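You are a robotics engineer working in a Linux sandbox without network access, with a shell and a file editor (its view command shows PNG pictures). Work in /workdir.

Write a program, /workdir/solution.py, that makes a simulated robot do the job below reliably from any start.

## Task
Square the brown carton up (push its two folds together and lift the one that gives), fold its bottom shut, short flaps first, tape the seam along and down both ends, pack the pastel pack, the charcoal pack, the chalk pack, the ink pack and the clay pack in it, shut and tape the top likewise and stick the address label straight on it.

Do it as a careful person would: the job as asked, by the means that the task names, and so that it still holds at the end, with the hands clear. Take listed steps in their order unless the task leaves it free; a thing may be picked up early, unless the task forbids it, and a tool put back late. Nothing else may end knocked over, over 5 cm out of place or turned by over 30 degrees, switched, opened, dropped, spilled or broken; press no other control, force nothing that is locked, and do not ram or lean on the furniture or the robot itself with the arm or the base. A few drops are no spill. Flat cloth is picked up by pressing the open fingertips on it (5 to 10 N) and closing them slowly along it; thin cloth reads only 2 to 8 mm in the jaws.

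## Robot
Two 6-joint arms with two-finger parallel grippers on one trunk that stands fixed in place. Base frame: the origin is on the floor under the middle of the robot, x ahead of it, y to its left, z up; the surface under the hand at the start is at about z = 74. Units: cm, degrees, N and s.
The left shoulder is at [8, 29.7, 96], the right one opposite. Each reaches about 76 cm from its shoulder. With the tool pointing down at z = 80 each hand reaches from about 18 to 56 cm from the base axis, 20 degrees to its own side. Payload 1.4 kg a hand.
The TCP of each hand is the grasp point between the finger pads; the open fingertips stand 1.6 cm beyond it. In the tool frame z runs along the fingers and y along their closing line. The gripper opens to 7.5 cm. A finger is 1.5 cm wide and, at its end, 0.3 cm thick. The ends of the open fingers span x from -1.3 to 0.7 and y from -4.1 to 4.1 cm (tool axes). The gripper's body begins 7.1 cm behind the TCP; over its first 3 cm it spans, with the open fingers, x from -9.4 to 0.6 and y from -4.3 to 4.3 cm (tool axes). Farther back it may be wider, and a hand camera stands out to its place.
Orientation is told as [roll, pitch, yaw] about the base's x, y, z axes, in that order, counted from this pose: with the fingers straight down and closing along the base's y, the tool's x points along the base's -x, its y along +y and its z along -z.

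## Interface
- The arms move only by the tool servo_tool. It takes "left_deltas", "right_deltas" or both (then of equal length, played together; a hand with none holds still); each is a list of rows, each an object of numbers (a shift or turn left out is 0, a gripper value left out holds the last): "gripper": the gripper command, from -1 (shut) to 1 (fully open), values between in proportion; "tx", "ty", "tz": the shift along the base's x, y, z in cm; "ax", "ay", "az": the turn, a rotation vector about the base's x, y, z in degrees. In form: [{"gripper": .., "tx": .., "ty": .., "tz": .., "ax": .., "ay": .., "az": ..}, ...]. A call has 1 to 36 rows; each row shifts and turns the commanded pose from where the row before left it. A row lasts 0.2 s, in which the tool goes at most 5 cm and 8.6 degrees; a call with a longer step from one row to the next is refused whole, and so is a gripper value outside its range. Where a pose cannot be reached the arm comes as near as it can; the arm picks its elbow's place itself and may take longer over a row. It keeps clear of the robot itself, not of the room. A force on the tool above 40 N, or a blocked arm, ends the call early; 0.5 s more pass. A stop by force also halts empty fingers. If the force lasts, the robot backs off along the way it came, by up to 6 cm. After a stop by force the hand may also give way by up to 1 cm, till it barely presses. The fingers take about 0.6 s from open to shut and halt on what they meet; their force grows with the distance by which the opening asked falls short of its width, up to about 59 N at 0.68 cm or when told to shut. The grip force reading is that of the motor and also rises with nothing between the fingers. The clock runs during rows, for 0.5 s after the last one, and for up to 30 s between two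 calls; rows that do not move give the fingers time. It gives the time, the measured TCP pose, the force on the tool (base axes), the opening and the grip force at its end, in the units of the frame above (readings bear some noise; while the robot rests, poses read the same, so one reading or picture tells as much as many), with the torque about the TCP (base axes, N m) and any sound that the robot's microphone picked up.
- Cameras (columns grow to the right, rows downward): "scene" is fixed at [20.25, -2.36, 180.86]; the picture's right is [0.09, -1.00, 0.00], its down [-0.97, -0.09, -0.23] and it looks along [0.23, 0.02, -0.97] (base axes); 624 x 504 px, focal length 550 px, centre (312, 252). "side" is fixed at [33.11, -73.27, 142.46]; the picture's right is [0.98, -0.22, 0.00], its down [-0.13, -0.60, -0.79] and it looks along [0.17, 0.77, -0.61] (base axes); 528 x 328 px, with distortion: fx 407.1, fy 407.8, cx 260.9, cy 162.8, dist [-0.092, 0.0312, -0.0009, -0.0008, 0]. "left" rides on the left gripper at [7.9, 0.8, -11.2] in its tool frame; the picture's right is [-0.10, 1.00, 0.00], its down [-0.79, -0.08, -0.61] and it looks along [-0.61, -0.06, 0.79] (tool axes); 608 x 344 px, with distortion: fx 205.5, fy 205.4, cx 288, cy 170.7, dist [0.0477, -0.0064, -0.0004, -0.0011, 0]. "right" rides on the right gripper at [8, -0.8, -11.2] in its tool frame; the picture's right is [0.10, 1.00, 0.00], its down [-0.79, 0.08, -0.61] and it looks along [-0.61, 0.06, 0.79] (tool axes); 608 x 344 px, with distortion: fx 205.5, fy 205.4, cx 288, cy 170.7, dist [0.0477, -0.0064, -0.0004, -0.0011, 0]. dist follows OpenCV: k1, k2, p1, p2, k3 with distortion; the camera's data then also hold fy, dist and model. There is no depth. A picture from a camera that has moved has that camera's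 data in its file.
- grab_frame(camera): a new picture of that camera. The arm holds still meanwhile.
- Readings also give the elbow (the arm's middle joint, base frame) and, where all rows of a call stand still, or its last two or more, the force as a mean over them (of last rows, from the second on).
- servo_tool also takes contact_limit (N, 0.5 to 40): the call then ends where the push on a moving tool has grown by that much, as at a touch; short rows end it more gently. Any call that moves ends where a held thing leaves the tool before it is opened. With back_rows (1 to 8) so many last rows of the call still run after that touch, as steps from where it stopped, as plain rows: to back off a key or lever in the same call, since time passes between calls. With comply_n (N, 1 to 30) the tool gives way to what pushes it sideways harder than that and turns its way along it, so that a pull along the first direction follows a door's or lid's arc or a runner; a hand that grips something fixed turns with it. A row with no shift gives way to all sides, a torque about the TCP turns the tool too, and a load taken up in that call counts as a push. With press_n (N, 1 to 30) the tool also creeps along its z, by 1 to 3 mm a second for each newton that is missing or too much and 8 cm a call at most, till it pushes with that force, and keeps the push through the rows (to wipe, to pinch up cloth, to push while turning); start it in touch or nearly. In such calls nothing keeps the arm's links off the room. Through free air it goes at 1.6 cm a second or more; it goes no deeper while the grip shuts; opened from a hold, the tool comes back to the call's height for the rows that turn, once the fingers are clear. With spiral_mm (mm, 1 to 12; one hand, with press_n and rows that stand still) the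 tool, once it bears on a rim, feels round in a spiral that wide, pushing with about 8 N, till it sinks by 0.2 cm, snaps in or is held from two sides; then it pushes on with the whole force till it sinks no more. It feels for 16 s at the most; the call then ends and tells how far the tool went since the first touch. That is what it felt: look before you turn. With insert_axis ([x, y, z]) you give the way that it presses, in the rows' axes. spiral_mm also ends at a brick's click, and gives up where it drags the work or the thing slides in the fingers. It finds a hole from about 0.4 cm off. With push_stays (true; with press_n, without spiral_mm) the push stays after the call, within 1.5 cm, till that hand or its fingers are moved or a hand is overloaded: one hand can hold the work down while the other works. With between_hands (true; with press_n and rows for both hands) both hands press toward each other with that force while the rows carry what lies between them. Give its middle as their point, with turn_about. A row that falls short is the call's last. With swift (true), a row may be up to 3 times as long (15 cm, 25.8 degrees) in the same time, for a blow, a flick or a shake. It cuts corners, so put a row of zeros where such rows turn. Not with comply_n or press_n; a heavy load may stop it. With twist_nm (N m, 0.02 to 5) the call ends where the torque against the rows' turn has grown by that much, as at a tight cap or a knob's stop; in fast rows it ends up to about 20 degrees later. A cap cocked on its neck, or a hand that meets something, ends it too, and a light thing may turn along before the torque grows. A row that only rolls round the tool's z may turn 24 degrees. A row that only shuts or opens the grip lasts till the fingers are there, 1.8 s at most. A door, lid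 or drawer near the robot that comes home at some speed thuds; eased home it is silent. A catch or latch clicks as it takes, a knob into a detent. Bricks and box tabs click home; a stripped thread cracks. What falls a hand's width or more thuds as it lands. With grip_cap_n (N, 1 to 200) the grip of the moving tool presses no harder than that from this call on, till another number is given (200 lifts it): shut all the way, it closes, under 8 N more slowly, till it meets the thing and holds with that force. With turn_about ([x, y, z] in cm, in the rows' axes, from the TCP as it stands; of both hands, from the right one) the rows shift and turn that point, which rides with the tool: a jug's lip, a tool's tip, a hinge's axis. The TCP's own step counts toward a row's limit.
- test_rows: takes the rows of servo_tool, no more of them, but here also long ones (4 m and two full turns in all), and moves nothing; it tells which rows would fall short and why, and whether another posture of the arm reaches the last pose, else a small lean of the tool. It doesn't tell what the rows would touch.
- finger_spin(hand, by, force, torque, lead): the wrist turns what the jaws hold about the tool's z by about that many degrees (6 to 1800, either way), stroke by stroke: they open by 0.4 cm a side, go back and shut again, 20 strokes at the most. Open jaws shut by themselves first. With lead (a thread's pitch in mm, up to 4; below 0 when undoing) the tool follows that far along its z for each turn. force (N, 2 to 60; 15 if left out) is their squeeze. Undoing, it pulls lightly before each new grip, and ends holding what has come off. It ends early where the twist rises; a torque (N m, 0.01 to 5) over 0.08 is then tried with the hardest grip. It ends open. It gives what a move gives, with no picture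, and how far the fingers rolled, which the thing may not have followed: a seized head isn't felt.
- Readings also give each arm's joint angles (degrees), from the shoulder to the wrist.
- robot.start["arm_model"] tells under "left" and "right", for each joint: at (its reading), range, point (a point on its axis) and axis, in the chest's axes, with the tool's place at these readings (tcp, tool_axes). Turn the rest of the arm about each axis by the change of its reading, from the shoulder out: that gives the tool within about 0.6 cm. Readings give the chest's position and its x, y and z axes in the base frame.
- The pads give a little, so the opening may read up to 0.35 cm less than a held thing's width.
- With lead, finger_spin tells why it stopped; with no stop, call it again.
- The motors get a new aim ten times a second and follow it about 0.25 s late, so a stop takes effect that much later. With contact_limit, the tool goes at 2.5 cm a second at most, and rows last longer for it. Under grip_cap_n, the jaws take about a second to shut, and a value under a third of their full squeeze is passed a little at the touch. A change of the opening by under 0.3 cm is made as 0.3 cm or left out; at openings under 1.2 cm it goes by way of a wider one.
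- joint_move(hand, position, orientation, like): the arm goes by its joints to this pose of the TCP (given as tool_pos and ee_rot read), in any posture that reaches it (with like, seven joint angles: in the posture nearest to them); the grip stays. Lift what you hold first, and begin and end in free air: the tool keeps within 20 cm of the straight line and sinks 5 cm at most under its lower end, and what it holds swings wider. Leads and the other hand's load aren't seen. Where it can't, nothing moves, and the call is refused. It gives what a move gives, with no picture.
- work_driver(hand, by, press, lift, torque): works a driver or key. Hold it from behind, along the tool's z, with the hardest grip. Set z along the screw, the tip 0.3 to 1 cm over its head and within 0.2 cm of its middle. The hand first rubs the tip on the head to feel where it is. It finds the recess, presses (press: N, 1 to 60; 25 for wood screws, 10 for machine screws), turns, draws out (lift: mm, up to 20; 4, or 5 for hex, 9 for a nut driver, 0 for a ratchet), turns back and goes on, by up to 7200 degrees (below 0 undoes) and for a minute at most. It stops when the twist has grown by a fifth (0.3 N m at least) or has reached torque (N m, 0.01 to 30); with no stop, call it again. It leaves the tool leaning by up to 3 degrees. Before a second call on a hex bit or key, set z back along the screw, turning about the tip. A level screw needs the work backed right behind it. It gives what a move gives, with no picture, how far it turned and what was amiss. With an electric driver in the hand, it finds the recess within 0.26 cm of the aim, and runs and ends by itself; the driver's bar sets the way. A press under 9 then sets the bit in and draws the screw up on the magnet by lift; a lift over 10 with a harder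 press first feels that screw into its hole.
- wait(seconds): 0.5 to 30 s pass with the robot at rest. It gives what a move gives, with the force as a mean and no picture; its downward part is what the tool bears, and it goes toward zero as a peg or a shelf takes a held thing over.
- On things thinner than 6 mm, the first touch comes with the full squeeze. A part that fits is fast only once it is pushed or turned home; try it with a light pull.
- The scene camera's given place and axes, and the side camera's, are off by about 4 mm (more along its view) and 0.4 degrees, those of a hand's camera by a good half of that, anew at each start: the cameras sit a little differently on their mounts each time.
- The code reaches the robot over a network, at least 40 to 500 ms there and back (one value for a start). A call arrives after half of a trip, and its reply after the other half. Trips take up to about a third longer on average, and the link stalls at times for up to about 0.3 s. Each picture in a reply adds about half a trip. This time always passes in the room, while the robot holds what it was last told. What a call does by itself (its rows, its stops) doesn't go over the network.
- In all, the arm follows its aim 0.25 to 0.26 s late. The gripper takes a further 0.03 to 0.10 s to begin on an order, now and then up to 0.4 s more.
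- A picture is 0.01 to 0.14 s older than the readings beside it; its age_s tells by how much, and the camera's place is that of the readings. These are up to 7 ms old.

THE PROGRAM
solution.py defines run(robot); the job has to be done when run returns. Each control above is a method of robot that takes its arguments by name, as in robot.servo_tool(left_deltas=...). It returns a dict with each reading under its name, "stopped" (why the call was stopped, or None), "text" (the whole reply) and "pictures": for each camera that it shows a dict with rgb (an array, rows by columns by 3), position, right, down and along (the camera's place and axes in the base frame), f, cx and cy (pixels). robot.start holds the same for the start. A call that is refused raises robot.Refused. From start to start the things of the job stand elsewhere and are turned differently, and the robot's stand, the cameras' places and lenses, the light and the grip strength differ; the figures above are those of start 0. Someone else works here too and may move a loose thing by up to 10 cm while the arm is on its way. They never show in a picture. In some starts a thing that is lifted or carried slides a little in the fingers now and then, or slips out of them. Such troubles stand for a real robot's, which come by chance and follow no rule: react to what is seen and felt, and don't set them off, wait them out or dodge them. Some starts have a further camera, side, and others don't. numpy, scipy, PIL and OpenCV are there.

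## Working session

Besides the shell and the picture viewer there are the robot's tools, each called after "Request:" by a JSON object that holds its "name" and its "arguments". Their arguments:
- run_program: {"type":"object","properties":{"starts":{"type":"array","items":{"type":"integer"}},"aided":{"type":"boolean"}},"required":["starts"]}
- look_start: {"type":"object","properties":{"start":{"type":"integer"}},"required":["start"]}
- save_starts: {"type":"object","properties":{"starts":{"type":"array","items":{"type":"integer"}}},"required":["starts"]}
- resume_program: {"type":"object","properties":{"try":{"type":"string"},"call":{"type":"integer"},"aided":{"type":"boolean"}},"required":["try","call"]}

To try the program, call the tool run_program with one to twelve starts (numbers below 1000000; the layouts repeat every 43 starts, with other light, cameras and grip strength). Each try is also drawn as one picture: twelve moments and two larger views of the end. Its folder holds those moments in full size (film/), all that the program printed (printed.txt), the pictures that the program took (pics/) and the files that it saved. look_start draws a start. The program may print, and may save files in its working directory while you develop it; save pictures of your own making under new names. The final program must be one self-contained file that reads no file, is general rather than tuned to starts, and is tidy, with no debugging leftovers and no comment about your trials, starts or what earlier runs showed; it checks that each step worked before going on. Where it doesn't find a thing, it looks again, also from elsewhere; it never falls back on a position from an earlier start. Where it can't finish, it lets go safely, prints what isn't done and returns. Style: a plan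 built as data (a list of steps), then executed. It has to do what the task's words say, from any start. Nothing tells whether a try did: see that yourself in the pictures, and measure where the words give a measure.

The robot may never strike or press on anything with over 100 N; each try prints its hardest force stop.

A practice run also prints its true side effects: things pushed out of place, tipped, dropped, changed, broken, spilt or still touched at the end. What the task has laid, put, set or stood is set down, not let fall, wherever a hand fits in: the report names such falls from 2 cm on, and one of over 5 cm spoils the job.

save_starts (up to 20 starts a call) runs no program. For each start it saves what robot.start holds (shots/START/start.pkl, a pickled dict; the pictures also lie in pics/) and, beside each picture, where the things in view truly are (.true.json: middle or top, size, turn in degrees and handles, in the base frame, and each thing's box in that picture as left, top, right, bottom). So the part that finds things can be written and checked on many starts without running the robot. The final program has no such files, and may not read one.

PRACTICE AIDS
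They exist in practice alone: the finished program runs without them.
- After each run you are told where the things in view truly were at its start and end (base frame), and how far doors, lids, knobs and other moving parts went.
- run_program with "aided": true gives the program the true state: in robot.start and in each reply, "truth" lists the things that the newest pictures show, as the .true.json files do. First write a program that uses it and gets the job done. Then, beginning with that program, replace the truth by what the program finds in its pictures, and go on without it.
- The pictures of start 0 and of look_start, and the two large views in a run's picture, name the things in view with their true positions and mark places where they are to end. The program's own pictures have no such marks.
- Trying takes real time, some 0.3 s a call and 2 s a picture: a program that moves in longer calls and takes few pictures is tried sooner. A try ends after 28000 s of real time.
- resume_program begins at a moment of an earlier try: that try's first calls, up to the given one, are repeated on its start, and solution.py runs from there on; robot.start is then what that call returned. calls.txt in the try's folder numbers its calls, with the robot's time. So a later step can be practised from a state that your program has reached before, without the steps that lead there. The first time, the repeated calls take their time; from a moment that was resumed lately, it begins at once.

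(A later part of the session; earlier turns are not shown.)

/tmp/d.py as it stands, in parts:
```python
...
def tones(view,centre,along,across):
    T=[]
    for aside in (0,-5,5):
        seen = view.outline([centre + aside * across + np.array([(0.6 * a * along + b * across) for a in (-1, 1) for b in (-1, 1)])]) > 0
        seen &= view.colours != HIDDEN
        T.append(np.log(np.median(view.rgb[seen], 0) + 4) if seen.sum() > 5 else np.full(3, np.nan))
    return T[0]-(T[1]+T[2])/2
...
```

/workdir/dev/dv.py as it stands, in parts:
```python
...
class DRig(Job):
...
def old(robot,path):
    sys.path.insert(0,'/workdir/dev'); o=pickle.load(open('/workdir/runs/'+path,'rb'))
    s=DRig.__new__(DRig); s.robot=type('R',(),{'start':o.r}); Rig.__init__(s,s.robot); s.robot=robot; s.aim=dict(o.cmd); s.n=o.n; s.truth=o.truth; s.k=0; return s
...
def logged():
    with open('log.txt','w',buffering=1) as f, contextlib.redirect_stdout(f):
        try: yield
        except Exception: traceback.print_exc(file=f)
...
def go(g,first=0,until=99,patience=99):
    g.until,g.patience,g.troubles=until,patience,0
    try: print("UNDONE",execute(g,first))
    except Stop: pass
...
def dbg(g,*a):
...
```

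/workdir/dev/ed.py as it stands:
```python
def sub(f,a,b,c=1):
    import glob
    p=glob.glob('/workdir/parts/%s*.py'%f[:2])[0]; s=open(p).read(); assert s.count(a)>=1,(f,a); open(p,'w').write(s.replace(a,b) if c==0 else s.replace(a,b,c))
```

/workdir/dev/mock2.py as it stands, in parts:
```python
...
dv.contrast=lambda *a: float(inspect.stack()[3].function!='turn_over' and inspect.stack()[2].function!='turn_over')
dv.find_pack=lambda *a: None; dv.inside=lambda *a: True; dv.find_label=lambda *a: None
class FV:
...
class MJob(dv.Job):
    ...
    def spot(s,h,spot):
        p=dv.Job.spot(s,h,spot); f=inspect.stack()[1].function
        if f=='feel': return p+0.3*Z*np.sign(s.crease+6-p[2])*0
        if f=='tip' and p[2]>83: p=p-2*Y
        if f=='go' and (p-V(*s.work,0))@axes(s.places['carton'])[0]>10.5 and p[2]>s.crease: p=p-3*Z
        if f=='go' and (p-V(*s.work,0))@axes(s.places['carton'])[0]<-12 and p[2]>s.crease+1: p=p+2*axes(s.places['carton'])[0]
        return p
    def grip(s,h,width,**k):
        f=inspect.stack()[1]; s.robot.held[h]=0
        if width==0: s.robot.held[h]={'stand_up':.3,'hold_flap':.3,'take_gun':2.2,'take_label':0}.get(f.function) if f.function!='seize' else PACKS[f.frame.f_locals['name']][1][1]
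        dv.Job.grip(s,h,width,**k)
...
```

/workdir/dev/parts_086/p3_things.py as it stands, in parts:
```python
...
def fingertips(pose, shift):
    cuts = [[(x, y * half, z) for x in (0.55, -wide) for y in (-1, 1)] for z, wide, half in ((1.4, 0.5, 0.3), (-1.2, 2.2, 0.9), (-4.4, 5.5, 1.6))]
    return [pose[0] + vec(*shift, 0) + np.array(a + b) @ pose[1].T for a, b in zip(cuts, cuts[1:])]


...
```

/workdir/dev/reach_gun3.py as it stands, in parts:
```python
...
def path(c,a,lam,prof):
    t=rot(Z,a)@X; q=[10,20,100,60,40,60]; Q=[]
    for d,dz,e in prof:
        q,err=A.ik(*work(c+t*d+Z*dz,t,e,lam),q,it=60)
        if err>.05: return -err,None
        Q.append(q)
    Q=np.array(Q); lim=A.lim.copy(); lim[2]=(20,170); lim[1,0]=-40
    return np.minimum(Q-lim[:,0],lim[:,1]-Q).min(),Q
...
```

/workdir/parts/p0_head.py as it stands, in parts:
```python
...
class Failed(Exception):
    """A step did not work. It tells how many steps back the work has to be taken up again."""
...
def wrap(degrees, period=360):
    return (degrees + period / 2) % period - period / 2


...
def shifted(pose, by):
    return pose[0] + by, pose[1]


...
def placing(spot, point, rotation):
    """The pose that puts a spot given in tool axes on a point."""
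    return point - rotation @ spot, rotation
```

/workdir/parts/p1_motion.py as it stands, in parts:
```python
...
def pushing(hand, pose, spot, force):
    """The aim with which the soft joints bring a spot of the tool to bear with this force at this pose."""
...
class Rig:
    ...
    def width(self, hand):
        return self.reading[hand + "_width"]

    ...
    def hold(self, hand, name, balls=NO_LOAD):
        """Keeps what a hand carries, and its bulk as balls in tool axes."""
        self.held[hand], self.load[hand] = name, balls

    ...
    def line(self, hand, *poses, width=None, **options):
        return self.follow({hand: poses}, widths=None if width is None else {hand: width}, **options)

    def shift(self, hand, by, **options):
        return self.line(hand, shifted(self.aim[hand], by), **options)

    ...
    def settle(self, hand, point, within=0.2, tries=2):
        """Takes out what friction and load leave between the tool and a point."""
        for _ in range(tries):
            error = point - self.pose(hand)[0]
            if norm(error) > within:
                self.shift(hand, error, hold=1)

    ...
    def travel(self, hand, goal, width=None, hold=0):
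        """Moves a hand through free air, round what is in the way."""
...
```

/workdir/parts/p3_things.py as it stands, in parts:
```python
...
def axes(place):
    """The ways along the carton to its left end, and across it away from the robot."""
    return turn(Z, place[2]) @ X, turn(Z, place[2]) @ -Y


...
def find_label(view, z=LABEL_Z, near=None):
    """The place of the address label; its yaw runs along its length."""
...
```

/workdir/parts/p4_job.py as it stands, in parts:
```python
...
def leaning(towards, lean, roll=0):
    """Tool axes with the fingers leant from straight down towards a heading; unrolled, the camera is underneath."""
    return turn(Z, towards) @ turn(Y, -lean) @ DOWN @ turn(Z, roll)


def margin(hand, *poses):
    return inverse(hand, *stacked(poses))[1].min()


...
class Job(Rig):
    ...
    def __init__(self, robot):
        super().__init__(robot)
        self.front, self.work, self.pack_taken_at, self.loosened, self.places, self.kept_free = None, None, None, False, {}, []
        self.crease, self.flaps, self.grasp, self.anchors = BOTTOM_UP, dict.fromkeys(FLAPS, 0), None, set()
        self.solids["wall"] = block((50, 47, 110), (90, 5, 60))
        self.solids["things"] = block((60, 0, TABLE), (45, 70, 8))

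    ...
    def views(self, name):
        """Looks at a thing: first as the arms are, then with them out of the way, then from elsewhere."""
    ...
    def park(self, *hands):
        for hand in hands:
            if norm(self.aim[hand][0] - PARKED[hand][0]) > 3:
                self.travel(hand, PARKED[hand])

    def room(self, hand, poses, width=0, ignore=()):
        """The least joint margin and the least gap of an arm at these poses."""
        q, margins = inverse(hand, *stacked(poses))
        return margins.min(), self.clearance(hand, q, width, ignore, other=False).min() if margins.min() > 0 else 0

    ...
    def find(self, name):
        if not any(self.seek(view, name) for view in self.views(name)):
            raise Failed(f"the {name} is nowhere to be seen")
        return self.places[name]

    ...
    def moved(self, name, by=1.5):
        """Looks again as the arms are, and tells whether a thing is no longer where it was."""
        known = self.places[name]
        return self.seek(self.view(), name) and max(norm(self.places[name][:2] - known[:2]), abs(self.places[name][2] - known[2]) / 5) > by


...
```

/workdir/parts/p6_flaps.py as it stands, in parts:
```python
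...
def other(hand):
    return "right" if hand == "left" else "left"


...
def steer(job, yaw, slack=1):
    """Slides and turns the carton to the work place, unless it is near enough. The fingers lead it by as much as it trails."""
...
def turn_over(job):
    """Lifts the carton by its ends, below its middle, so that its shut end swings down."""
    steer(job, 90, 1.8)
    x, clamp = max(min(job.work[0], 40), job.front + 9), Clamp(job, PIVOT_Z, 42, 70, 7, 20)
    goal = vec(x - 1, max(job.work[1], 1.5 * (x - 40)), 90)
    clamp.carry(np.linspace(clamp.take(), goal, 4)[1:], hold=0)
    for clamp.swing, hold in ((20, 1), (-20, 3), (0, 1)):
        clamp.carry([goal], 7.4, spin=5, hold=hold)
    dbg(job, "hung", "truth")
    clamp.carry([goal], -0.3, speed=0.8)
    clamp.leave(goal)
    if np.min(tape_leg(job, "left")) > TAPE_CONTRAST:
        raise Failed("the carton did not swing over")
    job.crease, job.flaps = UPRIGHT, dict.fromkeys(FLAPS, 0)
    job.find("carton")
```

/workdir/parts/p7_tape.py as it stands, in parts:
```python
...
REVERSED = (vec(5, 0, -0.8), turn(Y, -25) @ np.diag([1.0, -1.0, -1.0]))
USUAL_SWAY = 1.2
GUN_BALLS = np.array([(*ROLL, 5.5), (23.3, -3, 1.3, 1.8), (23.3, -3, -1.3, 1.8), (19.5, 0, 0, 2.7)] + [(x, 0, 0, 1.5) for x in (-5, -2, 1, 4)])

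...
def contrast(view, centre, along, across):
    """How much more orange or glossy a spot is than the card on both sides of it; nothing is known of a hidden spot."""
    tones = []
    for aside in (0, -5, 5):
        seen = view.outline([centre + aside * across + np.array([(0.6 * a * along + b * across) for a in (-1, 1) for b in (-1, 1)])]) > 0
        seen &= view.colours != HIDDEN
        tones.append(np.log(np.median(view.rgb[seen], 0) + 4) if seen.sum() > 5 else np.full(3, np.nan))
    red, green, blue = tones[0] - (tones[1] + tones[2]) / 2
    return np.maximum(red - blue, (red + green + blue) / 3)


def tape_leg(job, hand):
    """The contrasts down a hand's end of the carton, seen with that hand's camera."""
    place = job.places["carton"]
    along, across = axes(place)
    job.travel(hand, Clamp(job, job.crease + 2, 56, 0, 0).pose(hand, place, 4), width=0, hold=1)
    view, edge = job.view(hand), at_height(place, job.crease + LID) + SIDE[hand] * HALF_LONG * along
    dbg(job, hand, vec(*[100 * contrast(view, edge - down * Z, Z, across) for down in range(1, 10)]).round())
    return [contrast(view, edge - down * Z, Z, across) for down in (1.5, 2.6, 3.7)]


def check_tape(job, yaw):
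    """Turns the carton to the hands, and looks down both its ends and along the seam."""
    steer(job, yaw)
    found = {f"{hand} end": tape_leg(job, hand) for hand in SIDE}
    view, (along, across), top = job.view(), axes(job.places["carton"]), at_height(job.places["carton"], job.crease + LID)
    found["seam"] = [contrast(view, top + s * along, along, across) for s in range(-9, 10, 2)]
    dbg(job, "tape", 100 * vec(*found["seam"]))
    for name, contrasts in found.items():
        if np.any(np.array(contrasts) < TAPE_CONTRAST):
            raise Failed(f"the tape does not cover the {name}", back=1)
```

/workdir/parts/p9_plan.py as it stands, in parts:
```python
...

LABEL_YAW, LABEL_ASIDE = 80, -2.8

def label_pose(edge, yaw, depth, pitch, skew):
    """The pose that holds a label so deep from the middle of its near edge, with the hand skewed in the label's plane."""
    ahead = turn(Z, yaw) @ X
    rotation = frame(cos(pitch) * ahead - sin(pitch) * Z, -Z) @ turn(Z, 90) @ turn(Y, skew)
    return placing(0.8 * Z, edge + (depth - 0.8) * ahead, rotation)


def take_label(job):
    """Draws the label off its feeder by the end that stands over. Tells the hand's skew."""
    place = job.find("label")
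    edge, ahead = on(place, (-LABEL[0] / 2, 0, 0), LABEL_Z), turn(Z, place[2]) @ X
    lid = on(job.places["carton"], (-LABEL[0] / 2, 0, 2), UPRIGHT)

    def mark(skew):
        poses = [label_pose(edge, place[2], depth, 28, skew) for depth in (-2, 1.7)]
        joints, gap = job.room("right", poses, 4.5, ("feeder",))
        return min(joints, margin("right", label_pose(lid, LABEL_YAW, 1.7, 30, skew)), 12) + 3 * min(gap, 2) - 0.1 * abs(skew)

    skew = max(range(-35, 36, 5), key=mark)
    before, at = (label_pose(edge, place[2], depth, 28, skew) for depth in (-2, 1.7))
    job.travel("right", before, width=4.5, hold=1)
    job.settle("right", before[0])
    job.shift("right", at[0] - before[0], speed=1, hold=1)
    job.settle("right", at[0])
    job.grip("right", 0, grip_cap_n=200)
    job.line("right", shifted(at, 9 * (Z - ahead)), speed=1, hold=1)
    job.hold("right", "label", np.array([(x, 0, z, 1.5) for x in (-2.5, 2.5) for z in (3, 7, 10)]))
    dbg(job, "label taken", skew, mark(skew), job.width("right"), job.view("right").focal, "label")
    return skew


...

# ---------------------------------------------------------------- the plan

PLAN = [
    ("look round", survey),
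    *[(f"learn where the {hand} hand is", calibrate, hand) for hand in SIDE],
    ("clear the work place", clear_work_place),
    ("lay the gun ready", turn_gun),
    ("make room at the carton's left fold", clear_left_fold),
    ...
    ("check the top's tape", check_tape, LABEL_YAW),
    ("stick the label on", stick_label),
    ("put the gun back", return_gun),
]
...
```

```bash
cd /workdir/dev; export OMP_NUM_THREADS=1; cat > /tmp/e2.py <<'E'
import sys; sys.path.insert(0,'/workdir/dev')
from ed import sub
sub('p7','''    """How much more orange or glossy a spot is than the card on both sides of it; nothing is known of a hidden spot."""''','''    """How much more orange, and how much glossier, a spot is than the card on both sides of it; nothing is known of a hidden spot."""''')
sub('p7','''    red, green, blue = tones[0] - (tones[1] + tones[2]) / 2
    return np.maximum(red - blue, (red + green + blue) / 3)''','''    red, _, blue = tones[0] - (tones[1] + tones[2]) / 2
    return red - blue, red''')
sub('p7','vec(*[100 * contrast(view, edge - down * Z, Z, across) for down in range(1, 10)]).round()','vec(*[100 * max(contrast(view, edge - down * Z, Z, across)) for down in range(1, 10)]).round()')
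sub('p7','''    return [contrast(view, edge - down * Z, Z, across) for down in (1.5, 2.6, 3.7)]''','''    return vec(*[contrast(view, edge - down * Z, Z, across) for down in (1.5, 2.6, 3.7)])''')
sub('p7','''    found = {f"{hand} end": tape_leg(job, hand) for hand in SIDE}''','''    bare = {f"{hand} end": tape_leg(job, hand).max(1) < LEG_CONTRAST for hand in SIDE}''')
sub('p7','''    found["seam"] = [contrast(view, top + s * along, along, across) for s in range(-9, 10, 2)]
    dbg(job, "tape", 100 * vec(*found["seam"]))
    for name, contrasts in found.items():
        if np.any(np.array(contrasts) < TAPE_CONTRAST):''','''    bare["seam"] = np.max([contrast(view, top + s * along, along, across) for s in range(-9, 10, 2)], 1) < SEAM_CONTRAST
    dbg(job, "tape", 100 * np.max([contrast(view, top + s * along, along, across) for s in range(-9, 10, 2)], 1))
    for name, spots in bare.items():
        if spots.any():''')
sub('p7','USUAL_SWAY = 1.2\n','USUAL_SWAY, LEG_CONTRAST, SEAM_CONTRAST = 1.2, 0.17, 0.07\n')
sub('p6','np.min(tape_leg(job, "left")) > TAPE_CONTRAST','tape_leg(job, "left")[:, 0].min() > LEG_CONTRAST')
s=open('/workdir/parts/p9_plan.py').read()
a=s.index('def take_label(job):'); b=s.index('# ---------------------------------------------------------------- the plan')
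new='''def feeder_pose(place, depth, skew):
    return label_pose(on(place, (-LABEL[0] / 2, 0, 0), LABEL_Z), place[2], depth, 28, skew)


def choose_skew(job):
    """The hand's skew that leaves the arm the most room, at the feeder and over the carton."""
    def mark(skew):
        joints, gap = job.room("right", [feeder_pose(job.places["label"], depth, skew) for depth in (-2, 1.7)], 4.5, ("feeder",))
        over_lid = label_pose(on(job.places["carton"], (-LABEL[0] / 2, 0, 2), UPRIGHT), LABEL_YAW, 1.7, 30, skew)
        return min(joints, margin("right", over_lid), 12) + 3 * min(gap, 2) - 0.1 * abs(skew)

    return max(range(-35, 36, 5), key=mark)


def take_label(job):
    """Draws the label off its feeder by the end that stands over."""
    steer(job, LABEL_YAW, 1.8)
    job.find("label")
    for _ in range(3):
        place, job.skew = job.places["label"], choose_skew(job)
        before, at = (feeder_pose(place, depth, job.skew) for depth in (-2, 1.7))
        job.travel("right", before, width=4.5, hold=1)
        if not job.moved("label"):
            break
    job.settle("right", before[0])
    job.shift("right", at[0] - before[0], speed=1, hold=1)
    job.settle("right", at[0])
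    job.grip("right", 0, grip_cap_n=200)
    job.hold("right", "label", np.array([(x, 0, z, 1.5) for x in (-2.5, 2.5) for z in (3, 7, 10)]))
    job.line("right", shifted(at, 9 * (Z - axes(place)[0])), speed=1, hold=1)
    dbg(job, "label taken", job.skew, job.width("right"), "label")


def over_label(place, s, up, b=0):
    return placing(TIP, on(place, (s, b, up), UPRIGHT + LID), leaning(-60, 40))


def dab(job, place, s, b=0):
    """Presses a spot of the label with the left hand's fingertips."""
    pose = over_label(place, s, 0, b)
    job.line("left", over_label(place, s, 1.8, b), speed=1.5)
    job.line("left", pose, pushing("left", pose, TIP, -8 * Z), speed=1, hold=3)


def lay_label(job):
    """Lays the label along the lid, pins its free end and draws the right hand's fingers from under the other."""
    def held(s, up):
        return label_pose(on(place, (s, 0, up + 0.3), UPRIGHT + LID), place[2], 1.7, 30, job.skew)

    job.find("carton")
    for _ in range(3):
        carton = job.places["carton"]
        place = vec(*on(carton, (0, LABEL_ASIDE, 0))[:2], carton[2])
        job.travel("right", held(-3.5, 10), hold=1)
        if not job.moved("carton"):
            break
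    job.settle("right", held(-3.5, 10)[0])
    job.line("right", held(-3.5, 6.5), held(-5.2, 3.5), held(-5.7, 1.2), speed=1, hold=1)
    job.settle("right", held(-5.7, 1.2)[0], 0.3, 1)
    job.hold("right", None)
    view = job.view()
    seen = find_label(view, UPRIGHT + LID + 0.6, place)
    dbg(job, "label down", seen, place, "label")
    if seen is None and find_label(view, LABEL_Z, job.places["label"]) is not None:
        raise Failed("the label stayed on its feeder", back=1)
    if seen is not None and 4 < abs(wrap(seen[2] - place[2], 180)) < 25:
        place[2] -= wrap(seen[2] - place[2], 180)
        job.line("right", held(-5.7, 1.2), speed=1, spin=2, hold=1)
    job.travel("left", over_label(place, 4, 4), width=0, hold=1)
    dab(job, place, 4)
    job.line("right", held(-5.7, 1.8), width=1.6, hold=3)
    job.line("right", held(-8.5, 2.2), speed=0.6)
    job.line("right", held(-12.5, 3), held(-16, 6), speed=1.5)
    job.line("left", over_label(place, 4, 0), over_label(place, 4, 6))


def find_laid_label(job):
    job.park(*SIDE)
    carton = job.find("carton")
    for view in job.views("carton"):
        place = find_label(view, UPRIGHT + LID, carton)
        dbg(job, "label seen", place, carton, "label")
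        if place is not None:
            return vec(place[0], place[1], carton[2] + wrap(place[2] - carton[2], 180))
    raise Failed("the label is not to be seen on the lid")


def press_label(job):
    """Presses the label down all over, from its pinned end on, and looks whether it lies straight."""
    place = find_laid_label(job)
    job.travel("left", over_label(place, 2.5, 4), width=0, hold=1)
    for s, b in ((2.2, 0), (0, 0), (-2.2, 0), (-4.5, 0), (-4.5, 2.4), (0, 2.4), (4.5, 2.4), (4.5, -2.4), (0, -2.4), (-4.5, -2.4)):
        dab(job, place, s, b)
        job.line("left", over_label(place, s, 1.8, b))
    job.shift("left", 6 * Z)
    if abs(find_laid_label(job)[2] - job.places["carton"][2]) > 8:
        raise Failed("the label is askew")


'''
s=s[:a]+new+s[b:]
s=s.replace('LABEL_YAW, LABEL_ASIDE = 80, -2.8','LABEL_YAW, LABEL_ASIDE = 80, 2.8').replace('''    ("stick the label on", stick_label),
''','''    ("take the label", take_label),
    ("lay the label on", lay_label),
    ("press the label down", press_label),
''')
open('/workdir/parts/p9_plan.py','w').write(s)
sub('p4','self.crease, self.flaps, self.grasp, self.anchors = BOTTOM_UP, dict.fromkeys(FLAPS, 0), None, set()','self.crease, self.flaps, self.anchors, self.grasp, self.skew = BOTTOM_UP, dict.fromkeys(FLAPS, 0), set(), None, 0')
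E
python3 /tmp/e2.py; python3 - <<'E'
import dv
from dv import *
print(on((40,0,90),(0,2.8,0)), axes((40,0,90)))
for i,p in enumerate(PLAN): print(i,p[0],end='; ')
E
sed -i "s/^dv.contrast=.*/dv.contrast=lambda *a: (float('turn_over' not in [f.function for f in inspect.stack()[1:6]]),)*2/; s/dv.find_label=lambda \*a: None/dv.find_label=lambda v,z,near: None if z==LABEL_Z else near[:3].copy()/; s/        if f=='tip' and/        if f=='set_creases': p=p+(1.5*Z if p[2]<TABLE+10 else -1.2*Z)\n        if f=='tip' and/" mock2.py
(python3 mock2.py 16 2 26 > /tmp/a.txt 2>&1 & python3 mock2.py 37 12 13 > /tmp/b.txt 2>&1; wait); cat /tmp/a.txt /tmp/b.txt | cut -c1-700
```

```text
[37.2  0.   0. ] (array([0., 1., 0.]), array([ 1., -0.,  0.]))
0 look round; 1 learn where the left hand is; 2 learn where the right hand is; 3 clear the work place; 4 lay the gun ready; 5 make room at the carton's left fold; 6 square the carton up; 7 stand it bottom up; 8 fold the bottom's right short flap; 9 fold the bottom's left short flap; 10 fold the bottom's far long flap; 11 fold the bottom's near long flap; 12 tape the bottom; 13 check the bottom's tape; 14 turn it over; 15 pack the pastel pack; 16 pack the charcoal pack; 17 pack the chalk pack; 18 pack the ink pack; 19 pack the clay pack; 20 fold the top's right short flap; 21 fold the top's left short flap; 22 fold the top's far long flap; 23 fold the top's near long flap; 24 tape the top; 25 check the top's tape; 26 take the label; 27 lay the label on; 28 press the label down; 29 put the gun back; 16 f33 W[42  0] |12 tape_up_first_end:arm 3.3 tape_down_second_end:arm 3.2 |24 tape_up_first_end:arm 3.3 tape_down_second_end:arm 3.2 t1094
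2 f17 W[40  0] |12 tape_up_first_end:arm 3.3 tape_down_second_end:arm 3.2 |24 tape_up_first_end:arm 3.3 tape_down_second_end:arm 3.2 t1059
26 f34 W[43  0] |9 hold_flap>:mr 0.1 |10 leave_flap:mr 0.1 leave:mr -0.6 fold_long>:mr 0.5 |12 tape_up_first_end:arm 3.3 tape_down_second_end:arm 3.2 |24 tape_up_first_end:arm 3.3 tape_down_second_end:arm 3.2 t1092
37 f16 W[40  0] |12 tape_up_first_end:arm 3.3 tape_down_second_end:arm 3.2 |24 tape_up_first_end:arm 3.3 tape_down_second_end:arm 3.2 t1129
12 f34 W[43  0] |9 hold_flap>:mr 0.1 |10 leave_flap:mr 0.1 take>:mr 0.7 leave:mr -0.6 fold_long>:mr 0.7 |12 tape_up_first_end:arm 3.4 tape_down_second_end:arm 3.2 |24 tape_up_first_end:arm 3.3 tape_down_second_end:arm 3.2 t1071
13 f23 W[40  0] |12 tape_up_first_end:arm 3.3 tape_down_second_end:arm 3.2 |24 tape_up_first_end:arm 3.3 tape_down_second_end:arm 3.2 t1096
```

```bash
cd /workdir; cat > solution.py <<'E'
import sys; sys.path.insert(0,'/workdir/dev')
from dv import *
def run(robot):
    with logged():
        g=DRig(robot); go(g,0,patience=3)
E
```

```text
(no output)
```

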